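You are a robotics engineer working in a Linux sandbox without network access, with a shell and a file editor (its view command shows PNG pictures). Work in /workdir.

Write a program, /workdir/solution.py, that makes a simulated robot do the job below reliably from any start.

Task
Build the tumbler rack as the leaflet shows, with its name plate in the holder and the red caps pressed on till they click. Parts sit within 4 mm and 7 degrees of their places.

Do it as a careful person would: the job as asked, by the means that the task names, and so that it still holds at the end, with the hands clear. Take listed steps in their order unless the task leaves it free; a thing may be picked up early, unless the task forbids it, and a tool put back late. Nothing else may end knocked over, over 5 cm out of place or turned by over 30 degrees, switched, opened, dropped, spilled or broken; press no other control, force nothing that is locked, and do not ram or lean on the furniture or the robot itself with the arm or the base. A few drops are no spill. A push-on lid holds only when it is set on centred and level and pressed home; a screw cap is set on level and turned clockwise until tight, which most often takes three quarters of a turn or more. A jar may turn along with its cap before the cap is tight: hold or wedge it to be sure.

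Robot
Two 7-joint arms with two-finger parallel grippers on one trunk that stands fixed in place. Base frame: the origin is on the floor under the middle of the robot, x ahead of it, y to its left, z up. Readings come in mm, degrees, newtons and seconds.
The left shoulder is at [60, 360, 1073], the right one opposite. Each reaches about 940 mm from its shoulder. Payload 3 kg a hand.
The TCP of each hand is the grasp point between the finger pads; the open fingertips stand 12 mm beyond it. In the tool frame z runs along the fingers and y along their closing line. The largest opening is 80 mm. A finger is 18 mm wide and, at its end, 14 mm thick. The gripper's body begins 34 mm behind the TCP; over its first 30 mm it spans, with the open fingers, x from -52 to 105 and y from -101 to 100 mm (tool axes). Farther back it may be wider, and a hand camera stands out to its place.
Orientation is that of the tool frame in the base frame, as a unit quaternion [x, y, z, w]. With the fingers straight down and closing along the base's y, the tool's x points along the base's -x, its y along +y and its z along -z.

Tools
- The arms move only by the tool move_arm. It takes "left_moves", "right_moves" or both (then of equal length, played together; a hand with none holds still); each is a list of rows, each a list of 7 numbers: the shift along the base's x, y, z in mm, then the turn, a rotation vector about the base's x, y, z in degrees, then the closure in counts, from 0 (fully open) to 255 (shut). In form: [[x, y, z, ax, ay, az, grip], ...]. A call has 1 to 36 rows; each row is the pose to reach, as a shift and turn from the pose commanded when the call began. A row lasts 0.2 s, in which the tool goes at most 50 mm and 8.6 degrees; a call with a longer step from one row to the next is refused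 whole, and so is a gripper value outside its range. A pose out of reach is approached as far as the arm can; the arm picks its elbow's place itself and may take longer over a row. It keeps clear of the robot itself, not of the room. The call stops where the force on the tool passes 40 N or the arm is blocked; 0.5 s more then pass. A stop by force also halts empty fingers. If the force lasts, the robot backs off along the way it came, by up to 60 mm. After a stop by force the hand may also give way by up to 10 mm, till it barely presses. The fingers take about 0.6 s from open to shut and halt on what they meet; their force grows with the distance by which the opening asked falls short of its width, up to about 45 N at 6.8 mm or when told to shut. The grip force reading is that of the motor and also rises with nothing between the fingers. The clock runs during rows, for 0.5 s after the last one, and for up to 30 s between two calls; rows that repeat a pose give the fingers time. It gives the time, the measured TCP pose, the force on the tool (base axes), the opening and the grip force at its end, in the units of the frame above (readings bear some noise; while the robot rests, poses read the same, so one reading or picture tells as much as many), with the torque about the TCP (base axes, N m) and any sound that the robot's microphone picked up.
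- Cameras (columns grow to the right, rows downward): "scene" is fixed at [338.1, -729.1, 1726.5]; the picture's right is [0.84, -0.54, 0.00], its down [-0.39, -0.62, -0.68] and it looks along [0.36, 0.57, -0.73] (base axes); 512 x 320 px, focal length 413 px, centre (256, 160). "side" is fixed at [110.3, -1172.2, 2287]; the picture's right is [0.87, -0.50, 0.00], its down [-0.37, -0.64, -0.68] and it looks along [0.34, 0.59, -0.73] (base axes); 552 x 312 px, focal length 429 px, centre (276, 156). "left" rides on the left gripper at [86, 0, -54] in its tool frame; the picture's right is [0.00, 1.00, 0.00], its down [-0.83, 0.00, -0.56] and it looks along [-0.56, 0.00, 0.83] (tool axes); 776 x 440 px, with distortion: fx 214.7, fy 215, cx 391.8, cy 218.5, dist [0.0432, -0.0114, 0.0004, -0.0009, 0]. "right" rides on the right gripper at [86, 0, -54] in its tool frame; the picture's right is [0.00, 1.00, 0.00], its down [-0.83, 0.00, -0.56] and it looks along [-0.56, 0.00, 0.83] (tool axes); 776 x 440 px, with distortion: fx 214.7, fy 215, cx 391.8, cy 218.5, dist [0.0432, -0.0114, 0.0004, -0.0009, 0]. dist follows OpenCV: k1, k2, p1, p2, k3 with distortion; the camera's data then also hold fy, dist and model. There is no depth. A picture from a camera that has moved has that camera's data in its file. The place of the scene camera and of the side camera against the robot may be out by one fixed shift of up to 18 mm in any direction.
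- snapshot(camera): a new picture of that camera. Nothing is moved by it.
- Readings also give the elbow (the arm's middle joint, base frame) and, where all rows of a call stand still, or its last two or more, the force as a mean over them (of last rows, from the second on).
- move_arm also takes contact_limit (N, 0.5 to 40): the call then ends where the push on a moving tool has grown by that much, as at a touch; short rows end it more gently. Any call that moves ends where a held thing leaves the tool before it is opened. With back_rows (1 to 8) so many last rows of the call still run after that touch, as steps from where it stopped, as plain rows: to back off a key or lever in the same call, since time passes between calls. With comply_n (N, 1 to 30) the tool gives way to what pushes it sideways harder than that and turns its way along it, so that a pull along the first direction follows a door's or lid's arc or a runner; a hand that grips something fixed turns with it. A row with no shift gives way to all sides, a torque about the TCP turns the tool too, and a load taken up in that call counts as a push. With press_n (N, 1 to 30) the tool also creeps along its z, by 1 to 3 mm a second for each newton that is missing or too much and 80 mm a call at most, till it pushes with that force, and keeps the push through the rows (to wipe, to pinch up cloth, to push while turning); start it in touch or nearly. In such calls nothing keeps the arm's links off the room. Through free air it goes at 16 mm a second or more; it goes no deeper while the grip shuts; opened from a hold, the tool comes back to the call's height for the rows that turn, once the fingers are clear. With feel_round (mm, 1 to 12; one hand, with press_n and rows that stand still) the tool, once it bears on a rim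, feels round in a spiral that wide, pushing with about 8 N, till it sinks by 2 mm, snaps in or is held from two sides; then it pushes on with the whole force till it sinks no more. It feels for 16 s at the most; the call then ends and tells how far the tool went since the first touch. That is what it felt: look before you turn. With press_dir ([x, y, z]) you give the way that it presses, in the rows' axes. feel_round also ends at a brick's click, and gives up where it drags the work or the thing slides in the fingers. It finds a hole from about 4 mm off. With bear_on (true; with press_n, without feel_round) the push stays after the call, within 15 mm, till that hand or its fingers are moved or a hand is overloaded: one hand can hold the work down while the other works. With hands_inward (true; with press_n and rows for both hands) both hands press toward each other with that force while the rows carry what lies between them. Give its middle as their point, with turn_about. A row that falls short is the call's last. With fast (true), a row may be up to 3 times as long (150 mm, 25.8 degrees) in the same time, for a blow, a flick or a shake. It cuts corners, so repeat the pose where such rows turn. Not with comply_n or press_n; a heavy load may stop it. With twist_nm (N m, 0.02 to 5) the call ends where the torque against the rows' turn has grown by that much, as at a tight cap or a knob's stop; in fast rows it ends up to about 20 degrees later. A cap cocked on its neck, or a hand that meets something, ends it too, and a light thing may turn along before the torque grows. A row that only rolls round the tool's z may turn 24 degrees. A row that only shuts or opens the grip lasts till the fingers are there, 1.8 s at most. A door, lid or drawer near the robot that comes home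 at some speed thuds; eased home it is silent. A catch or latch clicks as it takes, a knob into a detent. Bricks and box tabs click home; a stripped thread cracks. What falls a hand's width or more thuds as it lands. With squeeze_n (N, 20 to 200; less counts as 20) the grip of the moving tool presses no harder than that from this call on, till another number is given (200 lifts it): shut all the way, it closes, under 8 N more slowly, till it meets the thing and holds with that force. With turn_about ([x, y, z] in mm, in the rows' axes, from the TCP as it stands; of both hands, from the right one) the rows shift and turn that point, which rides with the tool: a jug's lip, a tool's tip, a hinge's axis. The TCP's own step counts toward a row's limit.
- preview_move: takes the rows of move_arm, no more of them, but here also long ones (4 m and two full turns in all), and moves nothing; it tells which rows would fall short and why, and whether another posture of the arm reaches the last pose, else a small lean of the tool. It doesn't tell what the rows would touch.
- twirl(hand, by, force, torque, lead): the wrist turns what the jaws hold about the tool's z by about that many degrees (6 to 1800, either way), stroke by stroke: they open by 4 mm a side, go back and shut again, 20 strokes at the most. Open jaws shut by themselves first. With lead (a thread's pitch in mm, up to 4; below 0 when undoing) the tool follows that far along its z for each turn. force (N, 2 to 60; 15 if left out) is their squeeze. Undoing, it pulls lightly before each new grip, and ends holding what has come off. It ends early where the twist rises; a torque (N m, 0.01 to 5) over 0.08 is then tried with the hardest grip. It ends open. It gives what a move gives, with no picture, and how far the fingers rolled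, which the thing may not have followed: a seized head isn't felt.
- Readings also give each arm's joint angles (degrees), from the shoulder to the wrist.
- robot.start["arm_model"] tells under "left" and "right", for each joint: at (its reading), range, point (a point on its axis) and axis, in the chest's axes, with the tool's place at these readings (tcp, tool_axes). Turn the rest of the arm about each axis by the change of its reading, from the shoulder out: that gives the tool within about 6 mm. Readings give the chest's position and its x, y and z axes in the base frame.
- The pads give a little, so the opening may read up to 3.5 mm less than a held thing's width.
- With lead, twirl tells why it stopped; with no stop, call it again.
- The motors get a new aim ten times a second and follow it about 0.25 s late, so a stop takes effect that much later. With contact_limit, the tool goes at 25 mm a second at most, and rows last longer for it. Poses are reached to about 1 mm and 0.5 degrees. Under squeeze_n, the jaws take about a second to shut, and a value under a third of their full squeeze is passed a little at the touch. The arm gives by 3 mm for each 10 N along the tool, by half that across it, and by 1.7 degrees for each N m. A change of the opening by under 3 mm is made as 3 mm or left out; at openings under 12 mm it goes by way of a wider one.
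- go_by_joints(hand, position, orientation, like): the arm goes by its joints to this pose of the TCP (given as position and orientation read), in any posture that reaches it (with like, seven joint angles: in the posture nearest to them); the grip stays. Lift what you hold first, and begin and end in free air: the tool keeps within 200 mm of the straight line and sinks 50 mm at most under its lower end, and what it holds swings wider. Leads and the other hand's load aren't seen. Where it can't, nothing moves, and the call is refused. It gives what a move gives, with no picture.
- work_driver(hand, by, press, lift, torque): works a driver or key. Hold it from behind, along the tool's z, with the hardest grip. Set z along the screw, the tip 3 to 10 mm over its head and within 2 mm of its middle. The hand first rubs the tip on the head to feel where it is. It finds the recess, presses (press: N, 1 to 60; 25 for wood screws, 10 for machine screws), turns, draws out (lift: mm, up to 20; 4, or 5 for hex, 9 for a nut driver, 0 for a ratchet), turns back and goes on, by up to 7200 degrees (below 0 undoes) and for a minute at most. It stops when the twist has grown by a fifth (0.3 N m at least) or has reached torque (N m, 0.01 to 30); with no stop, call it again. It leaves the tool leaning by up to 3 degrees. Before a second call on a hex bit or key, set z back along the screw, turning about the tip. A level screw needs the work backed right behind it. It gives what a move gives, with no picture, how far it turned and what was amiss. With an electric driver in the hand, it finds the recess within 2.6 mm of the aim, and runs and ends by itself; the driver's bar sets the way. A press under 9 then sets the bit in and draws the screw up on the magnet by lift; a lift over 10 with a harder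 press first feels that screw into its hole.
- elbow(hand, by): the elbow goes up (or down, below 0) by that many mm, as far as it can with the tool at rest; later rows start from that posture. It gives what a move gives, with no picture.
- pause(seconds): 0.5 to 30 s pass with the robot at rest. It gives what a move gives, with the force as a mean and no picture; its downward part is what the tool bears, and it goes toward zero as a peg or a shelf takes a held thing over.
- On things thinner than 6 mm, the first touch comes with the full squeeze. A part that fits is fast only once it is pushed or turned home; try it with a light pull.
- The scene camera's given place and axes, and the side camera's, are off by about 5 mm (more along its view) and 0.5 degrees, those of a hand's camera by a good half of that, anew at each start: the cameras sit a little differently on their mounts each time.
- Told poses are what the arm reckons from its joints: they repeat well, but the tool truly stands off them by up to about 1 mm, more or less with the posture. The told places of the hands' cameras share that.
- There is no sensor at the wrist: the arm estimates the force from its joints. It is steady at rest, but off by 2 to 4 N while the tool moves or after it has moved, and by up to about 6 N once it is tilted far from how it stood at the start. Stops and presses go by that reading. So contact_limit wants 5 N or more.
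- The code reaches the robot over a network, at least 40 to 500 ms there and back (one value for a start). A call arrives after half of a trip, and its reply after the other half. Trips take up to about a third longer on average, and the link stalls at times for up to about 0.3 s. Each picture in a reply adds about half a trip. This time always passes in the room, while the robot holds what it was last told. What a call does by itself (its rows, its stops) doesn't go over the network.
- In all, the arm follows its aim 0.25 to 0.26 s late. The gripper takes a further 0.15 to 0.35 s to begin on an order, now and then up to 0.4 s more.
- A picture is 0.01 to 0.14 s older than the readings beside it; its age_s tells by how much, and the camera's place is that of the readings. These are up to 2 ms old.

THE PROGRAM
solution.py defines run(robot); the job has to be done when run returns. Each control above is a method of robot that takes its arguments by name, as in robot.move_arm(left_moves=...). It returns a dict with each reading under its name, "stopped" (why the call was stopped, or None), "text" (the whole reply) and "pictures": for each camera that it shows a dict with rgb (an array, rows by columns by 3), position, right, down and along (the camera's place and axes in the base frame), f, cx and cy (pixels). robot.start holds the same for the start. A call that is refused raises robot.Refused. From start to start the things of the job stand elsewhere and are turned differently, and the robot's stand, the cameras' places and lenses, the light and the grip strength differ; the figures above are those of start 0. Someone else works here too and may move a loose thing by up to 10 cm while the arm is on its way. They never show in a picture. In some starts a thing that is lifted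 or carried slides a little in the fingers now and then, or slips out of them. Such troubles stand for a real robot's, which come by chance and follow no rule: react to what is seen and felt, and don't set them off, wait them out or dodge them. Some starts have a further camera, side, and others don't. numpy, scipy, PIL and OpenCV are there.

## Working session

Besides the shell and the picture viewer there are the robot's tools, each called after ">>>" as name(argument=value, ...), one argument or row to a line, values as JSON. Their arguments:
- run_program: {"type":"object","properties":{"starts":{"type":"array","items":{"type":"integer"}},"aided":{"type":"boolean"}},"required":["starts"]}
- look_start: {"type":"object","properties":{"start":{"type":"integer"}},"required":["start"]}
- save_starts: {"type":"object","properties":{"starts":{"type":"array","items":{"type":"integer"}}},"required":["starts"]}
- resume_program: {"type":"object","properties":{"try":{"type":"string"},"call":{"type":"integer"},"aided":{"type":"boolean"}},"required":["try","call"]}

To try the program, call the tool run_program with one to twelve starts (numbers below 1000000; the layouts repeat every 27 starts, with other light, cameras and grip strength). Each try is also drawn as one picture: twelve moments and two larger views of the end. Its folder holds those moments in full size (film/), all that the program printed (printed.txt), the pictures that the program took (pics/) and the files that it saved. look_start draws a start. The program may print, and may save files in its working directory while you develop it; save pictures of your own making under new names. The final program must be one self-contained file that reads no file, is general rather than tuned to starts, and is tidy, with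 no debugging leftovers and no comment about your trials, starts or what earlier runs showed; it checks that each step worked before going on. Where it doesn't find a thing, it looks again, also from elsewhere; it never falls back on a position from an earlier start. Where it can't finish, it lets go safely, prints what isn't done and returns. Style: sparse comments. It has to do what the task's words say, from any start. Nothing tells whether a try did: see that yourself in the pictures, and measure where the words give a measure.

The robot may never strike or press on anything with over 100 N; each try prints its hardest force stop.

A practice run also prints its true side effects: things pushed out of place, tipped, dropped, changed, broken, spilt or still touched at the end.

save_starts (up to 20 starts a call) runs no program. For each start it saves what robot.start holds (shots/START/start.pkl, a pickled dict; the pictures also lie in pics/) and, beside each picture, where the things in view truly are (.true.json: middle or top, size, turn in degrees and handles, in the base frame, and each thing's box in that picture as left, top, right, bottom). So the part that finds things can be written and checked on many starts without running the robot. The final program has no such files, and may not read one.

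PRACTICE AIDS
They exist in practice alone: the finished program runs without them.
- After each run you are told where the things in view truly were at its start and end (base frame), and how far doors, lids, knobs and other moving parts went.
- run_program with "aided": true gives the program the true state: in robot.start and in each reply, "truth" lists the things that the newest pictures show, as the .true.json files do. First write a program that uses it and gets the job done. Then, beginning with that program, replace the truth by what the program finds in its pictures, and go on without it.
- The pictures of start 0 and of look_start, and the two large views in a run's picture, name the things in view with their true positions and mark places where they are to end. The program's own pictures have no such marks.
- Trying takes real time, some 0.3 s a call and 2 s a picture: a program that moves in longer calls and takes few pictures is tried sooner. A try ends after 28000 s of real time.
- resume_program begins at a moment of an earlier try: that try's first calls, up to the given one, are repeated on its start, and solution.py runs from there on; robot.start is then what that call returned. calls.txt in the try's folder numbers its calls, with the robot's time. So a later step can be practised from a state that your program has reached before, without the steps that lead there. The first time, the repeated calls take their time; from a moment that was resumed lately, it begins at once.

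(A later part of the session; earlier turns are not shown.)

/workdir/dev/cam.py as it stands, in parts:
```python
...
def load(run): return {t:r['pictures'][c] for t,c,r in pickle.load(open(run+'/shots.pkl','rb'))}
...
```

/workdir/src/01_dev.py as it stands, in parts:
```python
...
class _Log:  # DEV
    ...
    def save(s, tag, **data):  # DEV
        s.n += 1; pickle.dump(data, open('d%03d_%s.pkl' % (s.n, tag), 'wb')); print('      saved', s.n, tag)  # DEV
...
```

```bash
cd /workdir && ls -la . src dev runs && wc -l src/*.py && cat src/00_head.py src/01_dev.py src/10_geom.py src/20_shapes.py
```

```text
.:
total 64
drwxr-xr-x  9 agent agent  4096 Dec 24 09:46 .
drwxr-xr-x 22 root  root   4096 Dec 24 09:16 ..
drwxr-xr-x  2 agent agent  4096 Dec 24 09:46 dev
drwxr-xr-x  2 agent agent  4096 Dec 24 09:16 pics
drwxr-xr-x 19 agent agent  4096 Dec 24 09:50 runs
drwxr-xr-x 32 agent agent  4096 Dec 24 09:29 shots
-rw-r--r--  1 agent agent 23915 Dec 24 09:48 solution.py
drwxr-xr-x  2 agent agent  4096 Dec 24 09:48 src
drwxr-xr-x  3 agent agent  4096 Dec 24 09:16 start0
-rw-r--r--  1 agent agent   274 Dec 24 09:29 up.py
drwxr-xr-x  2 agent agent  4096 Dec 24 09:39 v

dev:
total 64
drwxr-xr-x 2 agent agent  4096 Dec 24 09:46 .
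drwxr-xr-x 9 agent agent  4096 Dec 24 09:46 ..
-rw-r--r-- 1 agent agent  1346 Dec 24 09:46 L.py
-rw-r--r-- 1 agent agent 17241 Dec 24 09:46 _all.py
-rw-r--r-- 1 agent agent  1697 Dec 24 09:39 cam.py
-rw-r--r-- 1 agent agent   866 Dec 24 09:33 kin.py
-rw-r--r-- 1 agent agent   582 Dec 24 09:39 mont.py
-rw-r--r-- 1 agent agent   820 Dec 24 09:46 mounts.pkl
-rw-r--r-- 1 agent agent   695 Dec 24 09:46 t1.py
-rw-r--r-- 1 agent agent  1582 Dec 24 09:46 t2.py
-rw-r--r-- 1 agent agent   787 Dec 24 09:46 t3.py
-rw-r--r-- 1 agent agent  1550 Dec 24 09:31 x0.py

runs:
total 76
drwxr-xr-x 19 agent agent 4096 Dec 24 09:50 .
drwxr-xr-x  9 agent agent 4096 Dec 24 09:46 ..
drwxr-xr-x  3 agent agent 4096 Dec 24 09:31 003_start13
drwxr-xr-x  4 agent agent 4096 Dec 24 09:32 004_start3
drwxr-xr-x  4 agent agent 4096 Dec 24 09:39 005_start3
drwxr-xr-x  4 agent agent 4096 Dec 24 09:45 006_start26
drwxr-xr-x  4 agent agent 4096 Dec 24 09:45 006_start3
drwxr-xr-x  4 agent agent 4096 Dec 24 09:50 007_start0
drwxr-xr-x  4 agent agent 4096 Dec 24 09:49 007_start11
drwxr-xr-x  4 agent agent 4096 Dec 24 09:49 007_start13
drwxr-xr-x  4 agent agent 4096 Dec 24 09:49 007_start16
drwxr-xr-x  4 agent agent 4096 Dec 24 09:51 007_start17
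drwxr-xr-x  4 agent agent 4096 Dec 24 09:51 007_start18
drwxr-xr-x  4 agent agent 4096 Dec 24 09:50 007_start19
drwxr-xr-x  4 agent agent 4096 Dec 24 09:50 007_start21
drwxr-xr-x  4 agent agent 4096 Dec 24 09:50 007_start23
drwxr-xr-x  4 agent agent 4096 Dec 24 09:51 007_start24
drwxr-xr-x  4 agent agent 4096 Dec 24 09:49 007_start4
drwxr-xr-x  4 agent agent 4096 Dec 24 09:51 007_start9

src:
total 48
drwxr-xr-x 2 agent agent 4096 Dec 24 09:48 .
drwxr-xr-x 9 agent agent 4096 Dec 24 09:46 ..
-rw-r--r-- 1 agent agent  561 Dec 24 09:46 00_head.py
-rw-r--r-- 1 agent agent 1166 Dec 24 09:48 01_dev.py
-rw-r--r-- 1 agent agent 4288 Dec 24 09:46 10_geom.py
-rw-r--r-- 1 agent agent 5474 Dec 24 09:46 20_shapes.py
-rw-r--r-- 1 agent agent 6918 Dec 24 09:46 30_view.py
-rw-r--r-- 1 agent agent 4999 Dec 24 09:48 50_arms.py
   22 src/00_head.py
   14 src/01_dev.py
  143 src/10_geom.py
  120 src/20_shapes.py
  124 src/30_view.py
  121 src/50_arms.py
  544 total
"""Builds the tumbler rack: name plate, posts, walls, lower and upper dividers, caps.

Lengths are in mm and angles in degrees; poses are 4x4 matrices in the base frame.
"""
import itertools

import cv2
import numpy as np
from scipy import ndimage
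from scipy.optimize import least_squares
from scipy.spatial.transform import Rotation

X, Y, Z = np.eye(3)
HANDS = ("right", "left")
OTHER = {"left": "right", "right": "left"}
SIDE = {"left": 1, "right": -1}


class Setback(Exception):
    """A step did not work out; it may be tried again after a new look."""


import pickle, time  # DEV
np.set_printoptions(suppress=True, precision=1, linewidth=200)  # DEV
class _Log:  # DEV
    n = 0; calls = 0; t0 = time.time()  # DEV
    def move(s, arms, batch, options):  # DEV
        r = arms.reading  # DEV
        extra = [l for l in r['text'].split('\n') if not l.startswith(('left_', 'right_', 'chest', 'time_s', 'left joints', 'right joints', 'stops so'))]  # DEV
        for h, p in batch.items():  # DEV
            print('      t%.0f' % r['time_s'], h[0], len(p), p[-1][:3, 3], lean_and_heading(h, p[-1])[[0, 1, 3]].round(), 'err', step_between(p[-1], arms.tool(h)), 'F', arms.force(h), 'gap', arms.gap(h), 'q', np.round(r[h + '_joint angles']).astype(int), options or '', ' | '.join(e[:160] for e in extra), flush=True)  # DEV
    def save(s, tag, **data):  # DEV
        s.n += 1; pickle.dump(data, open('d%03d_%s.pkl' % (s.n, tag), 'wb')); print('      saved', s.n, tag)  # DEV
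    def __call__(s, *a):  # DEV
        print(*['%.2f' % x if isinstance(x, float) else ('%s yaw %.1f tilt %.1f' % (x[:3, 3], yaw_of(x), tilt_of(x)) if getattr(x, 'shape', 0) == (4, 4) else x) for x in a], flush=True)  # DEV
LOG = _Log()  # DEV
# ---------------------------------------------------------------- geometry

def norm(v):
    return np.linalg.norm(v, axis=-1)


def unit(v):
    v = np.asarray(v, float)
    return v / np.maximum(norm(v), 1e-9)[..., None]


def shift(x=0.0, y=0.0, z=0.0):
    pose = np.eye(4)
    pose[:3, 3] = x, y, z
    return pose


def turn(vector):
    pose = np.eye(4)
    pose[:3, :3] = cv2.Rodrigues(np.radians(np.asarray(vector, float)))[0]
    return pose


def upright(x, y, z, yaw=0.0):
    return shift(x, y, z) @ turn(Z * yaw)


def inv(pose):
    back = np.eye(4)
    back[:3, :3] = pose[:3, :3].T
    back[:3, 3] = -pose[:3, :3].T @ pose[:3, 3]
    return back


def apply(pose, points):
    return np.asarray(points, float) @ pose[:3, :3].T + pose[:3, 3]


def moved(pose, step):
    """The pose shifted by step[:3] and turned about its own origin by step[3:]."""
    new = pose.copy()
    new[:3, 3] += step[:3]
    if len(step) > 3:
        new[:3, :3] = turn(step[3:6])[:3, :3] @ pose[:3, :3]
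    return new


def step_between(a, b):
    spin = Rotation.from_matrix(b[:3, :3] @ a[:3, :3].T).as_rotvec(degrees=True)
    return np.r_[b[:3, 3] - a[:3, 3], spin]


def yaw_of(pose):
    return np.degrees(np.arctan2(pose[1, 0], pose[0, 0]))


def tilt_of(pose):
    return np.degrees(np.arccos(np.clip(pose[2, 2], -1, 1)))


def wrap(angle, period=360.0):
    return (angle + period / 2) % period - period / 2


def tool_at(point, heading=0.0, pitch=0.0):
    """A tool pose with the camera facing along heading and the fingers pitched that way."""
    return upright(*point, heading) @ turn(Y * (180 - pitch))


def box(x0, x1, y0, y1, z0, z1):
    """A box as rows: middle, its three axes, half sizes."""
    low, high = np.array([x0, y0, z0], float), np.array([x1, y1, z1], float)
    return np.vstack([(low + high) / 2, np.eye(3), np.abs(high - low) / 2])[None]


NO_BOXES = np.zeros((0, 5, 3))
CORNERS = np.array(list(itertools.product((-1, 1), repeat=3)), float)


def join(groups):
    return np.concatenate([NO_BOXES, *groups])


def placed(pose, boxes):
    new = boxes.copy()
    new[:, :4] = boxes[:, :4] @ pose[:3, :3].T
    new[:, 0] += pose[:3, 3]
    return new


def grown(boxes, by):
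    new = boxes.copy()
    new[:, 4] += by
    return new


def corners(boxes):
    return (boxes[:, None, 0] + (CORNERS * boxes[:, None, 4]) @ boxes[:, 1:4]).reshape(-1, 3)


def clearance(a, b, enough=40.0):
    """A lower bound on the distance between two sets of boxes, by separating axes."""
    span_a = np.einsum("nij,ni->nj", np.abs(a[:, 1:4]), a[:, 4])
    span_b = np.einsum("nij,ni->nj", np.abs(b[:, 1:4]), b[:, 4])
    apart = (np.abs(a[:, None, 0] - b[None, :, 0]) - span_a[:, None] - span_b[None]).max(-1)
    i, j = np.nonzero(apart < enough)
    if not len(i):
        return enough
    a, b = a[i], b[j]
    between = b[:, 0] - a[:, 0]
    crossed = np.cross(a[:, 1:4, None], b[:, None, 1:4]).reshape(-1, 9, 3)
    axes = unit(np.concatenate([a[:, 1:4], b[:, 1:4], crossed + 1e-6, between[:, None] + 1e-6], 1))
    gap = np.abs(np.einsum("nkj,nj->nk", axes, between))
    for one in (a, b):
        gap -= np.einsum("nki,ni->nk", np.abs(axes @ one[:, 1:4].transpose(0, 2, 1)), one[:, 4])
    return min(enough, np.maximum(gap.max(1), apart[i, j]).min())


def hidden(points, eye, boxes):
    """Which points have a box between them and the eye."""
    rays = (points - eye).astype(np.float32)
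    length = norm(rays)
    covered = np.zeros(len(points), bool)
    for middle, *axes, half in boxes:
        to_box, radius = middle - eye, norm(half)
        along = rays @ to_box / length
        near = np.nonzero((to_box @ to_box - along ** 2 < radius ** 2) & (along - radius < length) & ~covered)[0]
        if len(near):
            axes = np.array(axes)
            start, way = -axes @ to_box, rays[near] @ axes.T + 1e-9
            t0, t1 = (-half - start) / way, (half - start) / way
            enter, leave = np.minimum(t0, t1).max(1), np.maximum(t0, t1).min(1)
            covered[near] = (enter < leave) & (enter < 1) & (enter > 0)
    return covered


def inside(points, boxes):
    within = np.zeros(len(points), bool)
    for middle, *axes, half in boxes:
        within |= (np.abs((points - middle) @ np.array(axes).T) < half).all(1)
    return within


# ---------------------------------------------------------------- the parts
# Each part has its origin in the middle of its underside. An edge sample is a row of
# point, tangent, the normals of its two faces, and 1 where the first face is the brighter.

POST_PITCH, NOTCH = 118.0, 118.0 / 3
FLOOR_TOP, TENON, POST_TOP, PEG_TOP = 24.0, 18.0, 98.0, 107.0
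MAT_TOP = 8.0


def edge(a, b, first, second, spacing, brighter=0):
    a, b = np.array(a, float), np.array(b, float)
    count = max(1, int(norm(b - a) / spacing))
    points = a + (b - a) * ((np.arange(count) + 1) / (count + 1))[:, None]
    return np.hstack([points, np.tile(np.r_[unit(b - a), unit(first), unit(second), brighter], (count, 1))])


def rim(outline, z, facing, spacing, brighter=0):
    """The edges round a level face; the outline has the face on its left."""
    rows = []
    for a, b in zip(outline, np.roll(outline, -1, 0)):
        outward = np.cross([b[0] - a[0], b[1] - a[1], 0], Z)
        rows.append(edge([*a, z], [*b, z], Z * facing, outward, spacing, brighter))
    return np.vstack(rows)


def ribs(outline, z0, z1, spacing):
    rows = []
    for a, b, c in zip(np.roll(outline, 1, 0), np.array(outline), np.roll(outline, -1, 0)):
        before, after = np.cross([*(b - a), 0], Z), np.cross([*(c - b), 0], Z)
        if np.cross(before, after)[2] > 0:
            rows.append(edge([*b, z0], [*b, z1], before, after, spacing))
    return np.vstack(rows)


def prism(outline, z0, z1, spacing):
    return np.vstack([rim(outline, z0, -1, spacing), rim(outline, z1, 1, spacing), ribs(outline, z0, z1, spacing)])


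def rectangle(x0, x1, y0, y1):
    return [(x0, y0), (x1, y0), (x1, y1), (x0, y1)]


def square(half, x=0.0, y=0.0):
    return rectangle(x - half, x + half, y - half, y + half)


def circle(radius, count):
    angles = np.arange(count) * 2 * np.pi / count
    return np.c_[np.cos(angles), np.sin(angles)] * radius / np.cos(np.pi / count)


def fourfold(points):
    return [(x * c - y * s, x * s + y * c) for c, s in ((1, 0), (0, 1), (-1, 0), (0, -1)) for x, y in points]


def placed_edges(pose, edges):
    new = edges.copy()
    new[:, :12] = (edges[:, :12].reshape(-1, 3) @ pose[:3, :3].T).reshape(-1, 12)
    new[:, :3] += pose[:3, 3]
    return new


class Shape:
    def __init__(self, name, colour, edges, boxes, period=360):
        self.name, self.colour, self.period = name, colour, period
        self.edges, self.boxes = np.vstack(edges), join(boxes)
        self.low, self.high = corners(self.boxes).min(0), corners(self.boxes).max(0)
        self.middle = (self.low + self.high) / 2


def floor_shape():
    bars = np.arange(-6, 7) * 216 / 11
    gaps = [(max(a + 3, -108), min(b - 3, 108)) for a, b in zip(bars, bars[1:])]
    holes = [rectangle(*u, *v) for u in gaps for v in gaps if min(abs(sum(u)), abs(sum(v))) < 200]
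    holes += [square(8.9, *at) for at in square(POST_PITCH)]
    edges = [rim(hole[::-1], FLOOR_TOP, 1, 8, 1) for hole in holes] + [rim(square(135), FLOOR_TOP, 1, 14)]
    return Shape("rack floor", "tan", edges, [box(-135, 135, -135, 135, 0, FLOOR_TOP), HOLDER.boxes])


def post_shape():
    def section(groove):
        return fourfold([(14, -14), (14, -groove), (8, -groove), (8, groove), (14, groove)])
    edges = [rim(section(5.9), POST_TOP, 1, 2.5), rim(section(3.9), TENON, -1, 3), rim(circle(4, 12), PEG_TOP, 1, 9),
             ribs(section(3.9), TENON, POST_TOP - 3, 5), ribs(square(8), 3, TENON, 4)]
    boxes = [box(-14, 14, -14, 14, TENON, POST_TOP), box(-8, 8, -8, 8, 0, TENON), box(-5, 5, -5, 5, POST_TOP, PEG_TOP)]
    return Shape("corner post", "tan", edges, boxes, 90)


def panel_shape(name, colour, half_outline, thickness, window_top, boxes):
    outline = half_outline + [(-x, z) for x, z in half_outline[::-1]]
    half = thickness / 2
    edges = [rim(outline, side * half, side, 5) for side in (-1, 1)] + [ribs(outline, -half, half, 1.6)]
    for x in np.add.outer([-75.3, 0, 75.3], [-21, -7, 7, 21]).ravel():
        edges += [rim(rectangle(x - 3, x + 3, 12, window_top)[::-1], side * half, side, 20) for side in (-1, 1)]
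    return Shape(name, colour, [placed_edges(turn(X * 90), np.vstack(edges))], boxes, 180)


def notch(mouth, bottom):
    lead = mouth + 3.5 * np.sign(bottom - mouth)
    side = [(5.2, mouth), (3.2, lead), (3.2, bottom)]
    return [(NOTCH + x, z) for x, z in side] + [(NOTCH - x, z) for x, z in side[::-1]]


DIVIDER_END = [(112, 0), (114, 3.5), (114, 59), (124, 59), (126, 62), (126, 78)]
DIVIDER_BOXES = [box(-114, 114, -2.5, 2.5, 0, 59), box(-126, 126, -2.5, 2.5, 59, 78)]
HOLDER = Shape("holder", "tan", [prism(rectangle(-149, -135, -34, 34), 0, FLOOR_TOP, 4)],
               [box(-149, -135, -34, 34, 0, FLOOR_TOP)])
FLOOR = floor_shape()
POST = post_shape()
WALL = panel_shape("rack wall", "green", [(107, 0), (109, 3.5), (109, 79)] + notch(79, 57), 6, 63,
                   [box(-109, 109, -3, 3, 0, 79)])
LOWER = panel_shape("lower divider", "yellow", DIVIDER_END + notch(78, 38), 5, 62, DIVIDER_BOXES)
UPPER = panel_shape("upper divider", "blue", notch(0, 40)[::-1] + DIVIDER_END, 5, 62, DIVIDER_BOXES)
PLATE = Shape("name plate", "white", [prism(rectangle(-30, 30, -2.5, 2.5), 0, 50, 2.4)],
              [box(-30, 30, -2.5, 2.5, 0, 50)], 180)
CAP = Shape("post cap", "red", [rim(circle(17, 40), 0, -1, 9), rim(circle(17, 40), 12, 1, 9)],
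            [placed(turn(Z * a), box(-16.6, 16.6, -6.9, 6.9, 0, 14)) for a in (0, 45, 90, 135)], 0)
PANELS = (WALL, LOWER, UPPER)
```

```bash
cd /workdir && cat src/30_view.py src/50_arms.py dev/L.py
```

```text
# ---------------------------------------------------------------- pictures

MOUNT = shift(86, 0, -54) @ turn(Y * -34.16) @ turn(Z * 90)


def finger_boxes(gap):
    half = gap / 2
    return join(box(-w, w, s * (half + y0), s * (half + y1), z0, z1) for s in (-1, 1)
                for w, y0, y1, z0, z1 in ((9, 0, 14.5, -6, 12.3), (10, 0, 20, -18, -6), (10.5, 0, 26.5, -36, -18)))


def hand_boxes(gap):
    return join([finger_boxes(gap), box(-18, 18, -102, 102, -52, -34), box(-26, 26, -104, 104, -126, -52),
                 box(-53, -26, -20, 20, -88, -48), box(26, 80, -10, 10, -98, -66),
                 placed(MOUNT, box(-22, 22, -13, 13, -25, -0.5)), box(-46, 46, -46, 46, -260, -100)])


class View:
    def __init__(self, picture, camera, screens=NO_BOXES):
        self.picture, self.camera, self.screens = picture, camera, screens
        self.rgb = cv2.GaussianBlur(np.asarray(picture["rgb"], np.float32), (0, 0), 0.6)

    @property
    def eye(self):
        return self.camera[:3, 3]

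    def project(self, points):
        """Pixels of the points, and which of them lie in the picture."""
        local = (points - self.eye) @ self.camera[:3, :3]
        depth = np.maximum(local[..., 2], 1e-3)
        x, y = np.clip(local[..., 0] / depth, -3, 3), np.clip(local[..., 1] / depth, -3, 3)
        k1, k2, p1, p2, k3 = self.picture.get("dist", np.zeros(5))
        r2 = x * x + y * y
        bulge = 1 + r2 * (k1 + r2 * (k2 + r2 * k3))
        u = self.picture["f"] * (x * bulge + 2 * p1 * x * y + p2 * (r2 + 2 * x * x))
        v = self.picture.get("fy", self.picture["f"]) * (y * bulge + p1 * (r2 + 2 * y * y) + 2 * p2 * x * y)
        u, v = u + self.picture["cx"] - 0.5, v + self.picture["cy"] - 0.5
        rows, columns = self.rgb.shape[:2]
        return np.stack([u, v], -1), (depth > 10) & (r2 < 3.6) & (u > 4) & (u < columns - 5) & (v > 4) & (v < rows - 5)


def sample(image, pixels):
    flat = pixels.reshape(-1, 2).astype(np.float32)
    padded = np.resize(flat, (-(-max(len(flat), 1) // 512), 512, 2))
    values = cv2.remap(image, padded, None, cv2.INTER_LINEAR, borderMode=cv2.BORDER_REPLICATE)
    return values.reshape(-1, *image.shape[2:])[:len(flat)].reshape(*pixels.shape[:-1], *image.shape[2:])


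def visible_edges(view, shape, pose, screens):
    edges = placed_edges(pose, shape.edges)
    sight = unit(view.eye - edges[:, :3])
    first, second = (sight * edges[:, 6:9]).sum(1), (sight * edges[:, 9:12]).sum(1)
    index = np.nonzero((np.maximum(first, second) > 0.05) & view.project(edges[:, :3])[1]
                       & (np.abs((sight * edges[:, 3:6]).sum(1)) < 0.97))[0]
    lifted = edges[index, :3] + 0.5 * (edges[index, 6:9] + edges[index, 9:12])
    return index[~hidden(lifted, view.eye, join([view.screens, screens, placed(pose, shape.boxes)]))]


class Trace:
    """The picture's edges that lie near the edges of a shape."""

    def __init__(self, view, shape, pose, index, reach):
        edges = placed_edges(pose, shape.edges[index])
        self.view, self.index, self.points = view, index, shape.edges[index, :3]
        self.pixels = view.project(edges[:, :3])[0]
        along = unit(view.project(edges[:, :3] + 0.2 * edges[:, 3:6])[0] - self.pixels)
        self.normals = np.c_[-along[:, 1], along[:, 0]]
        inward = view.project(edges[:, :3] - 0.2 * edges[:, 9:12])[0] - self.pixels
        self.normals *= np.where((inward * self.normals).sum(1) < 0, -1, 1)[:, None]
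        offsets = np.arange(-2 * reach - 2, 2 * reach + 3) / 2
        profile = sample(view.rgb, self.pixels[:, None] + offsets[:, None] * self.normals[:, None])
        change = profile[:, 2:] - profile[:, :-2]
        slope = np.where(edges[:, 12:] != 0, edges[:, 12:] * change.mean(-1), norm(change) / 3 ** 0.5)
        before, here, after = slope[:, :-2], slope[:, 1:-1], slope[:, 2:]
        peak = (here > before) & (here >= after) & (here > 3) & (here > 0.25 * here.max(1, keepdims=True, initial=0))
        self.found = np.where(peak, offsets[2:-2] + 0.25 * (after - before) / np.maximum(2 * here - before - after, 1e-6), 1e3)
        self.strength = np.clip(here / 10, 0, 1)

    def misses(self, pose):
        """Per sample: how far the nearest edge lies from it in pixels, and how plain that edge is."""
        now = ((self.view.project(apply(pose, self.points))[0] - self.pixels) * self.normals).sum(1)
        best = np.abs(self.found - now[:, None]).argmin(1)
        rows = np.arange(len(best))
        return self.found[rows, best] - now, self.strength[rows, best]

    def slopes(self, pose, pivot):
        points = apply(pose, self.points)
        pixels = self.view.project(points[:, None] + np.vstack([np.zeros(3), 0.1 * np.eye(3)]))[0]
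        by_shift = ((pixels[:, 1:] - pixels[:, :1]) * self.normals[:, None]).sum(-1) / 0.1
        return np.hstack([by_shift, np.radians(np.cross(points - pivot, by_shift))])


class Fit:
    """Fits a shape's edges to pictures; slack is the doubt on the guess along and about the frame's axes."""

    def __init__(self, shape, guess, views, slack, screens=NO_BOXES, reaches=(5, 3, 2), frame=None, play=0.3):
        frame = shift(*guess[:3, 3]) if frame is None else frame
        axes = np.kron(np.eye(2), frame[:3, :3])
        prior = np.diag(1 / np.r_[slack, np.full(3 * len(views), play)] ** 2)
        state, pose, normal = np.zeros(len(prior)), guess, prior
        for reach in reaches:
            traces = [Trace(v, shape, pose, visible_edges(v, shape, pose, screens), reach) for v in views]
            for width in (0.7 * reach, 0.5 * reach, 0.35 * reach, 0.25 * reach):
                normal, pull = prior.copy(), -prior @ state
                for k, trace in enumerate(traces):
                    own = np.r_[0:6, 6 + 3 * k:9 + 3 * k]
                    seen = moved(pose, state[own[6:]])
                    miss, strength = trace.misses(seen)
                    slopes = trace.slopes(seen, frame[:3, 3] + axes[:3, :3] @ state[:3])
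                    slopes = np.hstack([slopes @ axes, slopes[:, :3]])
                    weight = strength / (1 + (miss / width) ** 2) ** 2 / max(width, 1.0) ** 2
                    normal[np.ix_(own, own)] += slopes.T @ (slopes * weight[:, None])
                    pull[own] += slopes.T @ (weight * miss)
                state += np.linalg.solve(normal, pull)
                pose = moved(frame, axes @ state[:6]) @ inv(frame) @ guess
        self.pose, self.traces, self.state = pose, traces, state
        self.doubt = np.sqrt(np.diag(np.linalg.inv(normal))[:6])
        hits = [trace.misses(moved(pose, state[6 + 3 * k:9 + 3 * k])) for k, trace in enumerate(traces)]
        hits = [np.minimum(1, 2 * strength) * np.exp(-(miss / 0.9) ** 2) for miss, strength in hits]
        self.scores = [h.sum() / max(len(h), 12) for h in hits]
        self.count = sum(len(h) for h in hits)
        self.score = sum(h.sum() for h in hits) / max(self.count, 20)


# ---------------------------------------------------------------- arms

SHOULDER = {hand: np.array([60.0, 360.0 * side, 1073.0]) for hand, side in SIDE.items()}
FULL_STRETCH = 719.3
OPEN = 80.0


def wrist_of(hand, tool):
    axis = tool[:3, 2]
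    behind = tool[:3, 3] - 207 * axis
    toward = SHOULDER[hand] - behind
    return behind + 88 * unit(toward - axis * (toward @ axis))


def spare_reach(hand, tool):
    return FULL_STRETCH - norm(wrist_of(hand, tool) - SHOULDER[hand])


def spare_roll(hand, tool):
    toward = (wrist_of(hand, tool) - tool[:3, 3]) @ tool[:3, :3]
    return 164 - abs(wrap(SIDE[hand] * np.degrees(np.arctan2(toward[1], toward[0])) + 45))


def arm_boxes(hand, tool):
    """Rough boxes round the wrist and the forearm."""
    wrist, behind = wrist_of(hand, tool), tool[:3, 3] - 207 * tool[:3, 2]
    span = SHOULDER[hand] - wrist
    elbow = wrist + 0.55 * span + Z * np.sqrt(max(0.0, 393 ** 2 - (0.55 * norm(span)) ** 2))
    boxes = []
    for a, b, half in ((behind, wrist, 46), (wrist, elbow, 50)):
        along = unit(b - a)
        across = unit(np.cross(along, Z + 1e-3))
        boxes.append([(a + b) / 2, along, across, np.cross(along, across), [norm(b - a) / 2 + 35, half + 20, half]])
    return np.array(boxes)


def lean_and_heading(hand, tool):
    """Splits a tool's turn; the heading is counted the way round that the wrist can go."""
    lean = unit(np.cross(-Z, tool[:3, 2])) * np.degrees(np.arccos(np.clip(-tool[2, 2], -1, 1)))
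    out = tool[:3, 3] - SHOULDER[hand]
    easy = np.degrees(np.arctan2(out[1], out[0])) - 45 * SIDE[hand]
    return np.r_[lean, easy + wrap(yaw_of(turn(-lean) @ tool) + 180 - easy)]


def way(hand, poses, stride=45.0, twist=8.0):
    """Evenly spaced poses along the legs between the given ones, without the first."""
    steps = []
    for a, b in zip(poses, poses[1:]):
        start, end = (np.r_[pose[:3, 3], lean_and_heading(hand, pose)] for pose in (a, b))
        change = end - start
        count = int(max(norm(change[:3]) / stride, (norm(change[3:6]) + abs(change[6])) / twist)) + 1
        for k in range(1, count + 1):
            at = start + change * k / count
            steps.append(shift(*at[:3]) @ turn(at[3:6]) @ tool_at((0, 0, 0), at[6]))
    return steps


class Arms:
    def __init__(self, robot):
        self.robot, self.reading = robot, robot.start
        self.aim = {hand: self.tool(hand) for hand in HANDS}
        self.opening = {hand: OPEN for hand in HANDS}
        self.heard = ""

    def tool(self, hand):
        pose = shift(*self.reading[hand + "_position"])
        pose[:3, :3] = Rotation.from_quat(self.reading[hand + "_orientation"]).as_matrix()
        return pose

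    def gap(self, hand):
        return self.reading[hand + "_finger_gap"]

    def force(self, hand):
        return np.array(self.reading[hand + "_force"])

    def boxes(self, hand):
        return join([placed(self.tool(hand), hand_boxes(self.gap(hand))), arm_boxes(hand, self.tool(hand))])

    def rows(self, hand, poses):
        counts = int(round(255 * (1 - self.opening[hand] / OPEN)))
        return [[*map(float, step_between(self.aim[hand], pose)), counts] for pose in poses]

    def play(self, poses, **options):
        """Runs the poses given for each hand; returns why it stopped early, or None."""
        length = max(len(p) for p in poses.values())
        poses = {hand: p + p[-1:] * (length - len(p)) for hand, p in poses.items()}
        for first in range(0, length, 36):
            batch = {hand: p[first:first + 36] for hand, p in poses.items()}
            self.reading = self.robot.move_arm(**{h + "_moves": self.rows(h, p) for h, p in batch.items()}, **options)
            self.heard += self.reading["text"]
            stopped = self.reading["stopped"]
            LOG.move(self, batch, options)  # DEV
            for hand, p in batch.items():
                lag = step_between(p[-1], self.tool(hand))
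                lost = stopped or norm(lag[:3]) > 2.5 or norm(lag[3:]) > 1.2
                self.aim[hand] = moved(p[-1], lag * (1.0 if lost else 0.3))
            if stopped:
                return stopped
        return None

    def move(self, hand, *poses, stride=45.0, **options):
        return self.play({hand: way(hand, [self.aim[hand], *poses], stride)}, **options)

    def move_both(self, poses):
        return self.play({hand: way(hand, [self.aim[hand], *p]) for hand, p in poses.items()})

    def nudge(self, hand, step, **options):
        return self.move(hand, moved(self.aim[hand], np.asarray(step, float)), **options)

    def grip(self, hand, opening):
        self.opening[hand] = float(np.clip(opening, 0, OPEN))
        self.play({hand: [self.aim[hand]]})

    def can_follow(self, hand, poses):
        steps = way(hand, [self.aim[hand], *poses], 250, 40)
        try:
            return "short" not in self.robot.preview_move(**{hand + "_moves": self.rows(hand, steps)})["text"]
        except self.robot.Refused:
            return False


import glob,pickle,os,time,sys,json
from PIL import Image, ImageDraw
_src=''.join(open(f).read() for f in sorted(glob.glob('/workdir/src/[0-9]*.py')))
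open('/workdir/dev/_all.py','w').write(_src)
from _all import *
np.set_printoptions(suppress=True,precision=2,linewidth=200)
from cam import load,stack
def told(p):
    T=np.eye(4); T[:3,:3]=Rotation.from_matrix(np.c_[p['right'],p['down'],p['along']]).as_matrix(); T[:3,3]=p['position']; return T
def toolp(p):
    T=np.eye(4); T[:3,:3]=Rotation.from_quat(p['quat']).as_matrix(); T[:3,3]=p['tcp']; return T
def draw(view,items,s=2,crop=None,screens=NO_BOXES,flip=True):
    im=Image.fromarray(view.picture['rgb']); im=im.resize((int(im.width*s),int(im.height*s)),Image.BICUBIC); d=ImageDraw.Draw(im)
    for sh,pose in items:
        i=visible_edges(view,sh,pose,screens)
        if not len(i): continue
        t=Trace(view,sh,pose,i,2); m,st=t.misses(pose)
        for (u,v),mm in zip((t.pixels+.5)*s,m): d.rectangle([u-1,v-1,u,v],fill=(0,255,255) if abs(mm)<.8 else (255,0,255))
    if crop is not None: im=im.crop([int(c*s) for c in crop])
    return im.rotate(180) if flip and view.rgb.shape[1]==776 else im
def pic(view):
    p=dict(view.picture); p['position']=view.eye; p['right'],p['down'],p['along']=view.camera[:3,:3].T; return p
def rel(a,b): return step_between(np.eye(4),inv(a)@b)
```

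View /workdir/start0/pics/000_scene.png

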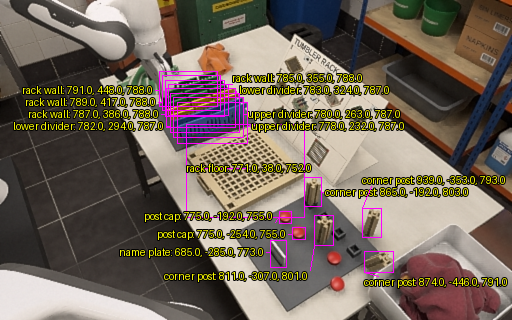

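```bash
cd /workdir && cat dev/cam.py dev/mont.py dev/kin.py && tail -40 solution.py && ls runs/007_start4 shots/4 shots/4/pics && python3 -c "
import json
d=json.load(open('shots/4/pics/000_scene.true.json'))
print(json.dumps(d)[:2500])"
```

```text
import numpy as np, cv2, pickle
from PIL import Image, ImageDraw
def proj(p,X):
    X=np.asarray(X,float)-p['position']
    z=X@p['along']; x=X@p['right']/z; y=X@p['down']/z
    if 'dist' in p:
        k1,k2,p1,p2,k3=p['dist']; r2=x*x+y*y; f=1+r2*(k1+r2*(k2+r2*k3))
        x,y=x*f+2*p1*x*y+p2*(r2+2*x*x),y*f+p1*(r2+2*y*y)+2*p2*x*y
    return np.stack([p['f']*x+p['cx'],p.get('fy',p['f'])*y+p['cy']],-1)
def rect(p,o,ex,ey,xr,yr,s,grid=10,off=0.5):
    xs=np.arange(xr[0],xr[1],1/s); ys=np.arange(yr[1],yr[0],-1/s)
    X=np.array(o)+xs[None,:,None]*np.array(ex)+ys[:,None,None]*np.array(ey)
    uv=(proj(p,X)-off).astype(np.float32)
    a=cv2.remap(p['rgb'],uv[...,0],uv[...,1],cv2.INTER_CUBIC)
    if not grid: return a,xs,ys
    im=Image.fromarray(a); d=ImageDraw.Draw(im)
    for x in np.arange(np.ceil(xr[0]/grid)*grid,xr[1],grid):
        d.text(((x-xr[0])*s-8,0),'%g'%x,fill=(255,0,255),font_size=13)
        for y in np.arange(np.ceil(yr[0]/grid)*grid,yr[1],grid):
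            u,v=(x-xr[0])*s,(yr[1]-y)*s; d.line([u-3,v,u+3,v],fill=(255,0,255)); d.line([u,v-3,u,v+3],fill=(255,0,255))
    for y in np.arange(np.ceil(yr[0]/grid)*grid,yr[1],grid): d.text((0,(yr[1]-y)*s-6),'%g'%y,fill=(255,0,255),font_size=13)
    return im
def load(run): return {t:r['pictures'][c] for t,c,r in pickle.load(open(run+'/shots.pkl','rb'))}
def stack(ims,out,horiz=False):
    if horiz:
        M=Image.new('RGB',(sum(i.width for i in ims),max(i.height for i in ims))); x=0
        for i in ims: M.paste(i,(x,0)); x+=i.width
    else:
        M=Image.new('RGB',(max(i.width for i in ims),sum(i.height for i in ims))); y=0
        for i in ims: M.paste(i,(0,y)); y+=i.height
    if out: M.save(out)
    return M
import pickle,sys
from PIL import Image, ImageDraw
S=pickle.load(open(sys.argv[1]+'/shots.pkl','rb'))
tags=sys.argv[3:]
L=[(t,r['pictures'][c]['rgb']) for t,c,r in S if t in tags or not tags]
n=len(L); cols=1 if n==1 else 2; sc=2 if n==1 else 1.25
W,H=int(776*sc),int(440*sc)
M=Image.new('RGB',(W*cols,H*((n+cols-1)//cols)))
for i,(t,a) in enumerate(L):
    im=Image.fromarray(a)
    if a.shape[1]==776: im=im.rotate(180)
    im=im.resize((W,H),Image.LANCZOS); ImageDraw.Draw(im).text((5,5),t,fill=(255,255,0),font_size=22); M.paste(im,((i%cols)*W,(i//cols)*H))
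M.save(sys.argv[2])
import numpy as np, pickle
from scipy.spatial.transform import Rotation as Rot
def fk(m,q):
    P=np.array(m['point']);A=np.array(m['axis']);d=np.radians(np.array(q)-m['at'])
    R=np.eye(3);t=np.zeros(3);pts=[]
    for i in range(7):
        pts.append(R@P[i]+t)
        Ri=Rot.from_rotvec(A[i]/np.linalg.norm(A[i])*d[i]).as_matrix()
        t=R@(P[i]-Ri@P[i])+t;R=R@Ri
    return R@m['tcp']+t+[0,0,1073],R@np.array(m['tool_axes']).T,np.array(pts)+[0,0,1073]
if __name__=='__main__':
    st=pickle.load(open('shots/3/start.pkl','rb'))
    for h in ('left','right'):
        m=st['arm_model'][h]
        p,R,pts=fk(m,[0]*7); print(h,p.round(1),R.round(2),pts.round(1))
    m=st['arm_model']['left']
    for q in ([26.3, 74.3, -1.4, 32.8, -11.5, 51.1, 31.5],[17.4, 69.4, 1.4, 25.0, -10.0, 61.8, 20.5]):
        p,R,pts=fk(m,q); print(p,np.linalg.norm(pts[4]-pts[0]))
            self.heard += self.reading["text"]
            stopped = self.reading["stopped"]
            LOG.move(self, batch, options)  # DEV
            for hand, p in batch.items():
                lag = step_between(p[-1], self.tool(hand))
                lost = stopped or norm(lag[:3]) > 2.5 or norm(lag[3:]) > 1.2
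                self.aim[hand] = moved(p[-1], lag * (1.0 if lost else 0.3))
            if stopped:
                return stopped
        return None

    def move(self, hand, *poses, stride=45.0, **options):
        return self.play({hand: way(hand, [self.aim[hand], *poses], stride)}, **options)

    def move_both(self, poses):
        return self.play({hand: way(hand, [self.aim[hand], *p]) for hand, p in poses.items()})

    def nudge(self, hand, step, **options):
        return self.move(hand, moved(self.aim[hand], np.asarray(step, float)), **options)

    def grip(self, hand, opening):
        self.opening[hand] = float(np.clip(opening, 0, OPEN))
        self.play({hand: [self.aim[hand]]})

    def can_follow(self, hand, poses):
        steps = way(hand, [self.aim[hand], *poses], 250, 40)
        try:
            return "short" not in self.robot.preview_move(**{hand + "_moves": self.rows(hand, steps)})["text"]
        except self.robot.Refused:
            return False


def run(robot):
    a=Arms(robot)
    def snap(h):
        LOG.save(h,hand=h,picture=robot.snapshot(camera=h)['pictures'][h],tool=a.tool(h),gap=a.gap(h),other=a.boxes(OTHER[h]))
    a.move_both({'right':[tool_at((620,-170,985),20)],'left':[tool_at((620,170,985),-20)]}); snap('right'); snap('left')
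    a.move_both({'right':[tool_at((700,-530,985),40)],'left':[tool_at((720,340,985),0)]}); snap('right'); snap('left')
    a.move('right',tool_at((810,-300,985),0)); snap('right')
    print(time.time()-LOG.t0)
runs/007_start4:
calls.txt
d001_right.pkl
d002_left.pkl
d003_right.pkl
d004_left.pkl
d005_right.pkl
film
film.png
pics
printed.txt
solution.py

shots/4:
pics
start.pkl

shots/4/pics:
000_left.json
000_left.png
000_left.true.json
000_right.json
000_right.png
000_right.true.json
000_scene.json
000_scene.png
000_scene.true.json
000_side.json
000_side.png
000_side.true.json
{"time_s": 0.0, "things": [{"name": "rack floor", "centre": [774.0, 77.0, 752.0], "size": [270.0, 284.0, 24.0], "yaw": -87.0, "tilt": 0, "foot_top_z": [740.0, 764.0], "box": [166, 127, 280, 223]}, {"name": "corner post", "centre": [842.0, -173.0, 801.0], "size": [28.0, 28.0, 107.0], "yaw": -155.0, "tilt": 0, "foot_top_z": [748.0, 855.0], "box": [160, 111, 176, 136]}, {"name": "corner post", "centre": [882.0, -391.0, 793.0], "size": [28.0, 28.0, 107.0], "yaw": 93.0, "tilt": 0, "foot_top_z": [740.0, 847.0], "box": [125, 86, 142, 110]}, {"name": "corner post", "centre": [785.0, -171.0, 801.0], "size": [28.0, 28.0, 107.0], "yaw": -25.0, "tilt": 0, "foot_top_z": [748.0, 855.0], "box": [177, 105, 189, 129]}, {"name": "corner post", "centre": [842.0, -331.0, 801.0], "size": [28.0, 28.0, 107.0], "yaw": -3.0, "tilt": 0, "foot_top_z": [748.0, 855.0], "box": [142, 88, 157, 112]}, {"name": "rack wall", "centre": [775.0, 493.0, 788.0], "size": [218.0, 6.0, 79.0], "yaw": 0.0, "tilt": 0, "foot_top_z": [748.0, 827.0], "box": [277, 234, 345, 297]}, {"name": "rack wall", "centre": [775.0, 462.0, 788.0], "size": [218.0, 6.0, 79.0], "yaw": 0.0, "tilt": 0, "foot_top_z": [748.0, 827.0], "box": [269, 225, 336, 286]}, {"name":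 "rack wall", "centre": [775.0, 431.0, 788.0], "size": [218.0, 6.0, 79.0], "yaw": 0.0, "tilt": 0, "foot_top_z": [748.0, 827.0], "box": [262, 217, 328, 276]}, {"name": "rack wall", "centre": [775.0, 400.0, 788.0], "size": [218.0, 6.0, 79.0], "yaw": 0.0, "tilt": 0, "foot_top_z": [748.0, 827.0], "box": [255, 209, 319, 267]}, {"name": "lower divider", "centre": [775.0, 369.0, 787.0], "size": [252.0, 5.0, 78.0], "yaw": 0.0, "tilt": 0, "foot_top_z": [748.0, 826.0], "box": [242, 198, 316, 259]}, {"name": "upper divider", "centre": [775.0, 307.0, 787.0], "size": [252.0, 5.0, 78.0], "yaw": 0.0, "tilt": 0, "foot_top_z": [748.0, 826.0], "box": [229, 184, 301, 241]}, {"name": "lower divider", "centre": [775.0, 338.0, 787.0], "size": [252.0, 5.0, 78.0], "yaw": 0.0, "tilt": 0, "foot_top_z": [748.0, 826.0], "box": [235, 191, 308, 250]}, {"name": "upper divider", "centre": [775.0, 276.0, 787.0], "size": [252.0, 5.0, 78.0], "yaw": 0.0, "tilt": 0, "foot_top_z": [748.0, 826.0], "box": [222, 177, 294, 232]}, {"name": "name plate", "centre": [700.0, -226.0, 773.0], "size": [60.0, 5.0, 50.0], "yaw": -90.0, "tilt": 0, "foot_top_z": [748.0, 798.0], "box": [192, 97, 202, 115]}, {"name": "post cap", "centre": [819.0, -112.0, 755.0], "size": [34.0, 34.0, 15.0], "yaw": -59.0, "tilt": 0
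```

```bash
cd /workdir && cat >> dev/L.py <<'EOF'

def dl(run,pat='*'):
    return [dict(pickle.load(open(f,'rb')),file=os.path.basename(f)) for f in sorted(glob.glob('/workdir/runs/%s/d*_%s.pkl'%(run,pat)))]
def truth(s):
    out={}
    for f in glob.glob('/workdir/shots/%d/pics/*.true.json'%s):
        for t in json.load(open(f))['things']: out[(t['name'],tuple(t['centre']) if 'centre' in t else tuple(t.get('top',())))]=t
    return list(out.values())
def grid(ims,out,cols=2,labels=None):
    W=max(i.width for i in ims);H=max(i.height for i in ims)
    M=Image.new('RGB',(W*cols,H*((len(ims)+cols-1)//cols)))
    for k,i in enumerate(ims):
        i=i.copy()
        if labels: ImageDraw.Draw(i).text((4,2),str(labels[k]),fill=(255,255,0),font_size=18,stroke_width=2,stroke_fill=(0,0,0))
        M.paste(i,((k%cols)*W,(k//cols)*H))
    M.save(out)
def img(d,s=1):
    im=Image.fromarray(d['picture']['rgb']).rotate(180); return im.resize((int(im.width*s),int(im.height*s)),Image.LANCZOS) if s!=1 else im
EOF
cd dev && python3 -c "
from L import *
D=dl('007_start4'); E=dl('007_start0')
grid([img(d) for d in D]+[img(E[2])],'/workdir/v/a.png',2,[d['file'] for d in D]+['s0'])
"
```

```text
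(no output)
```

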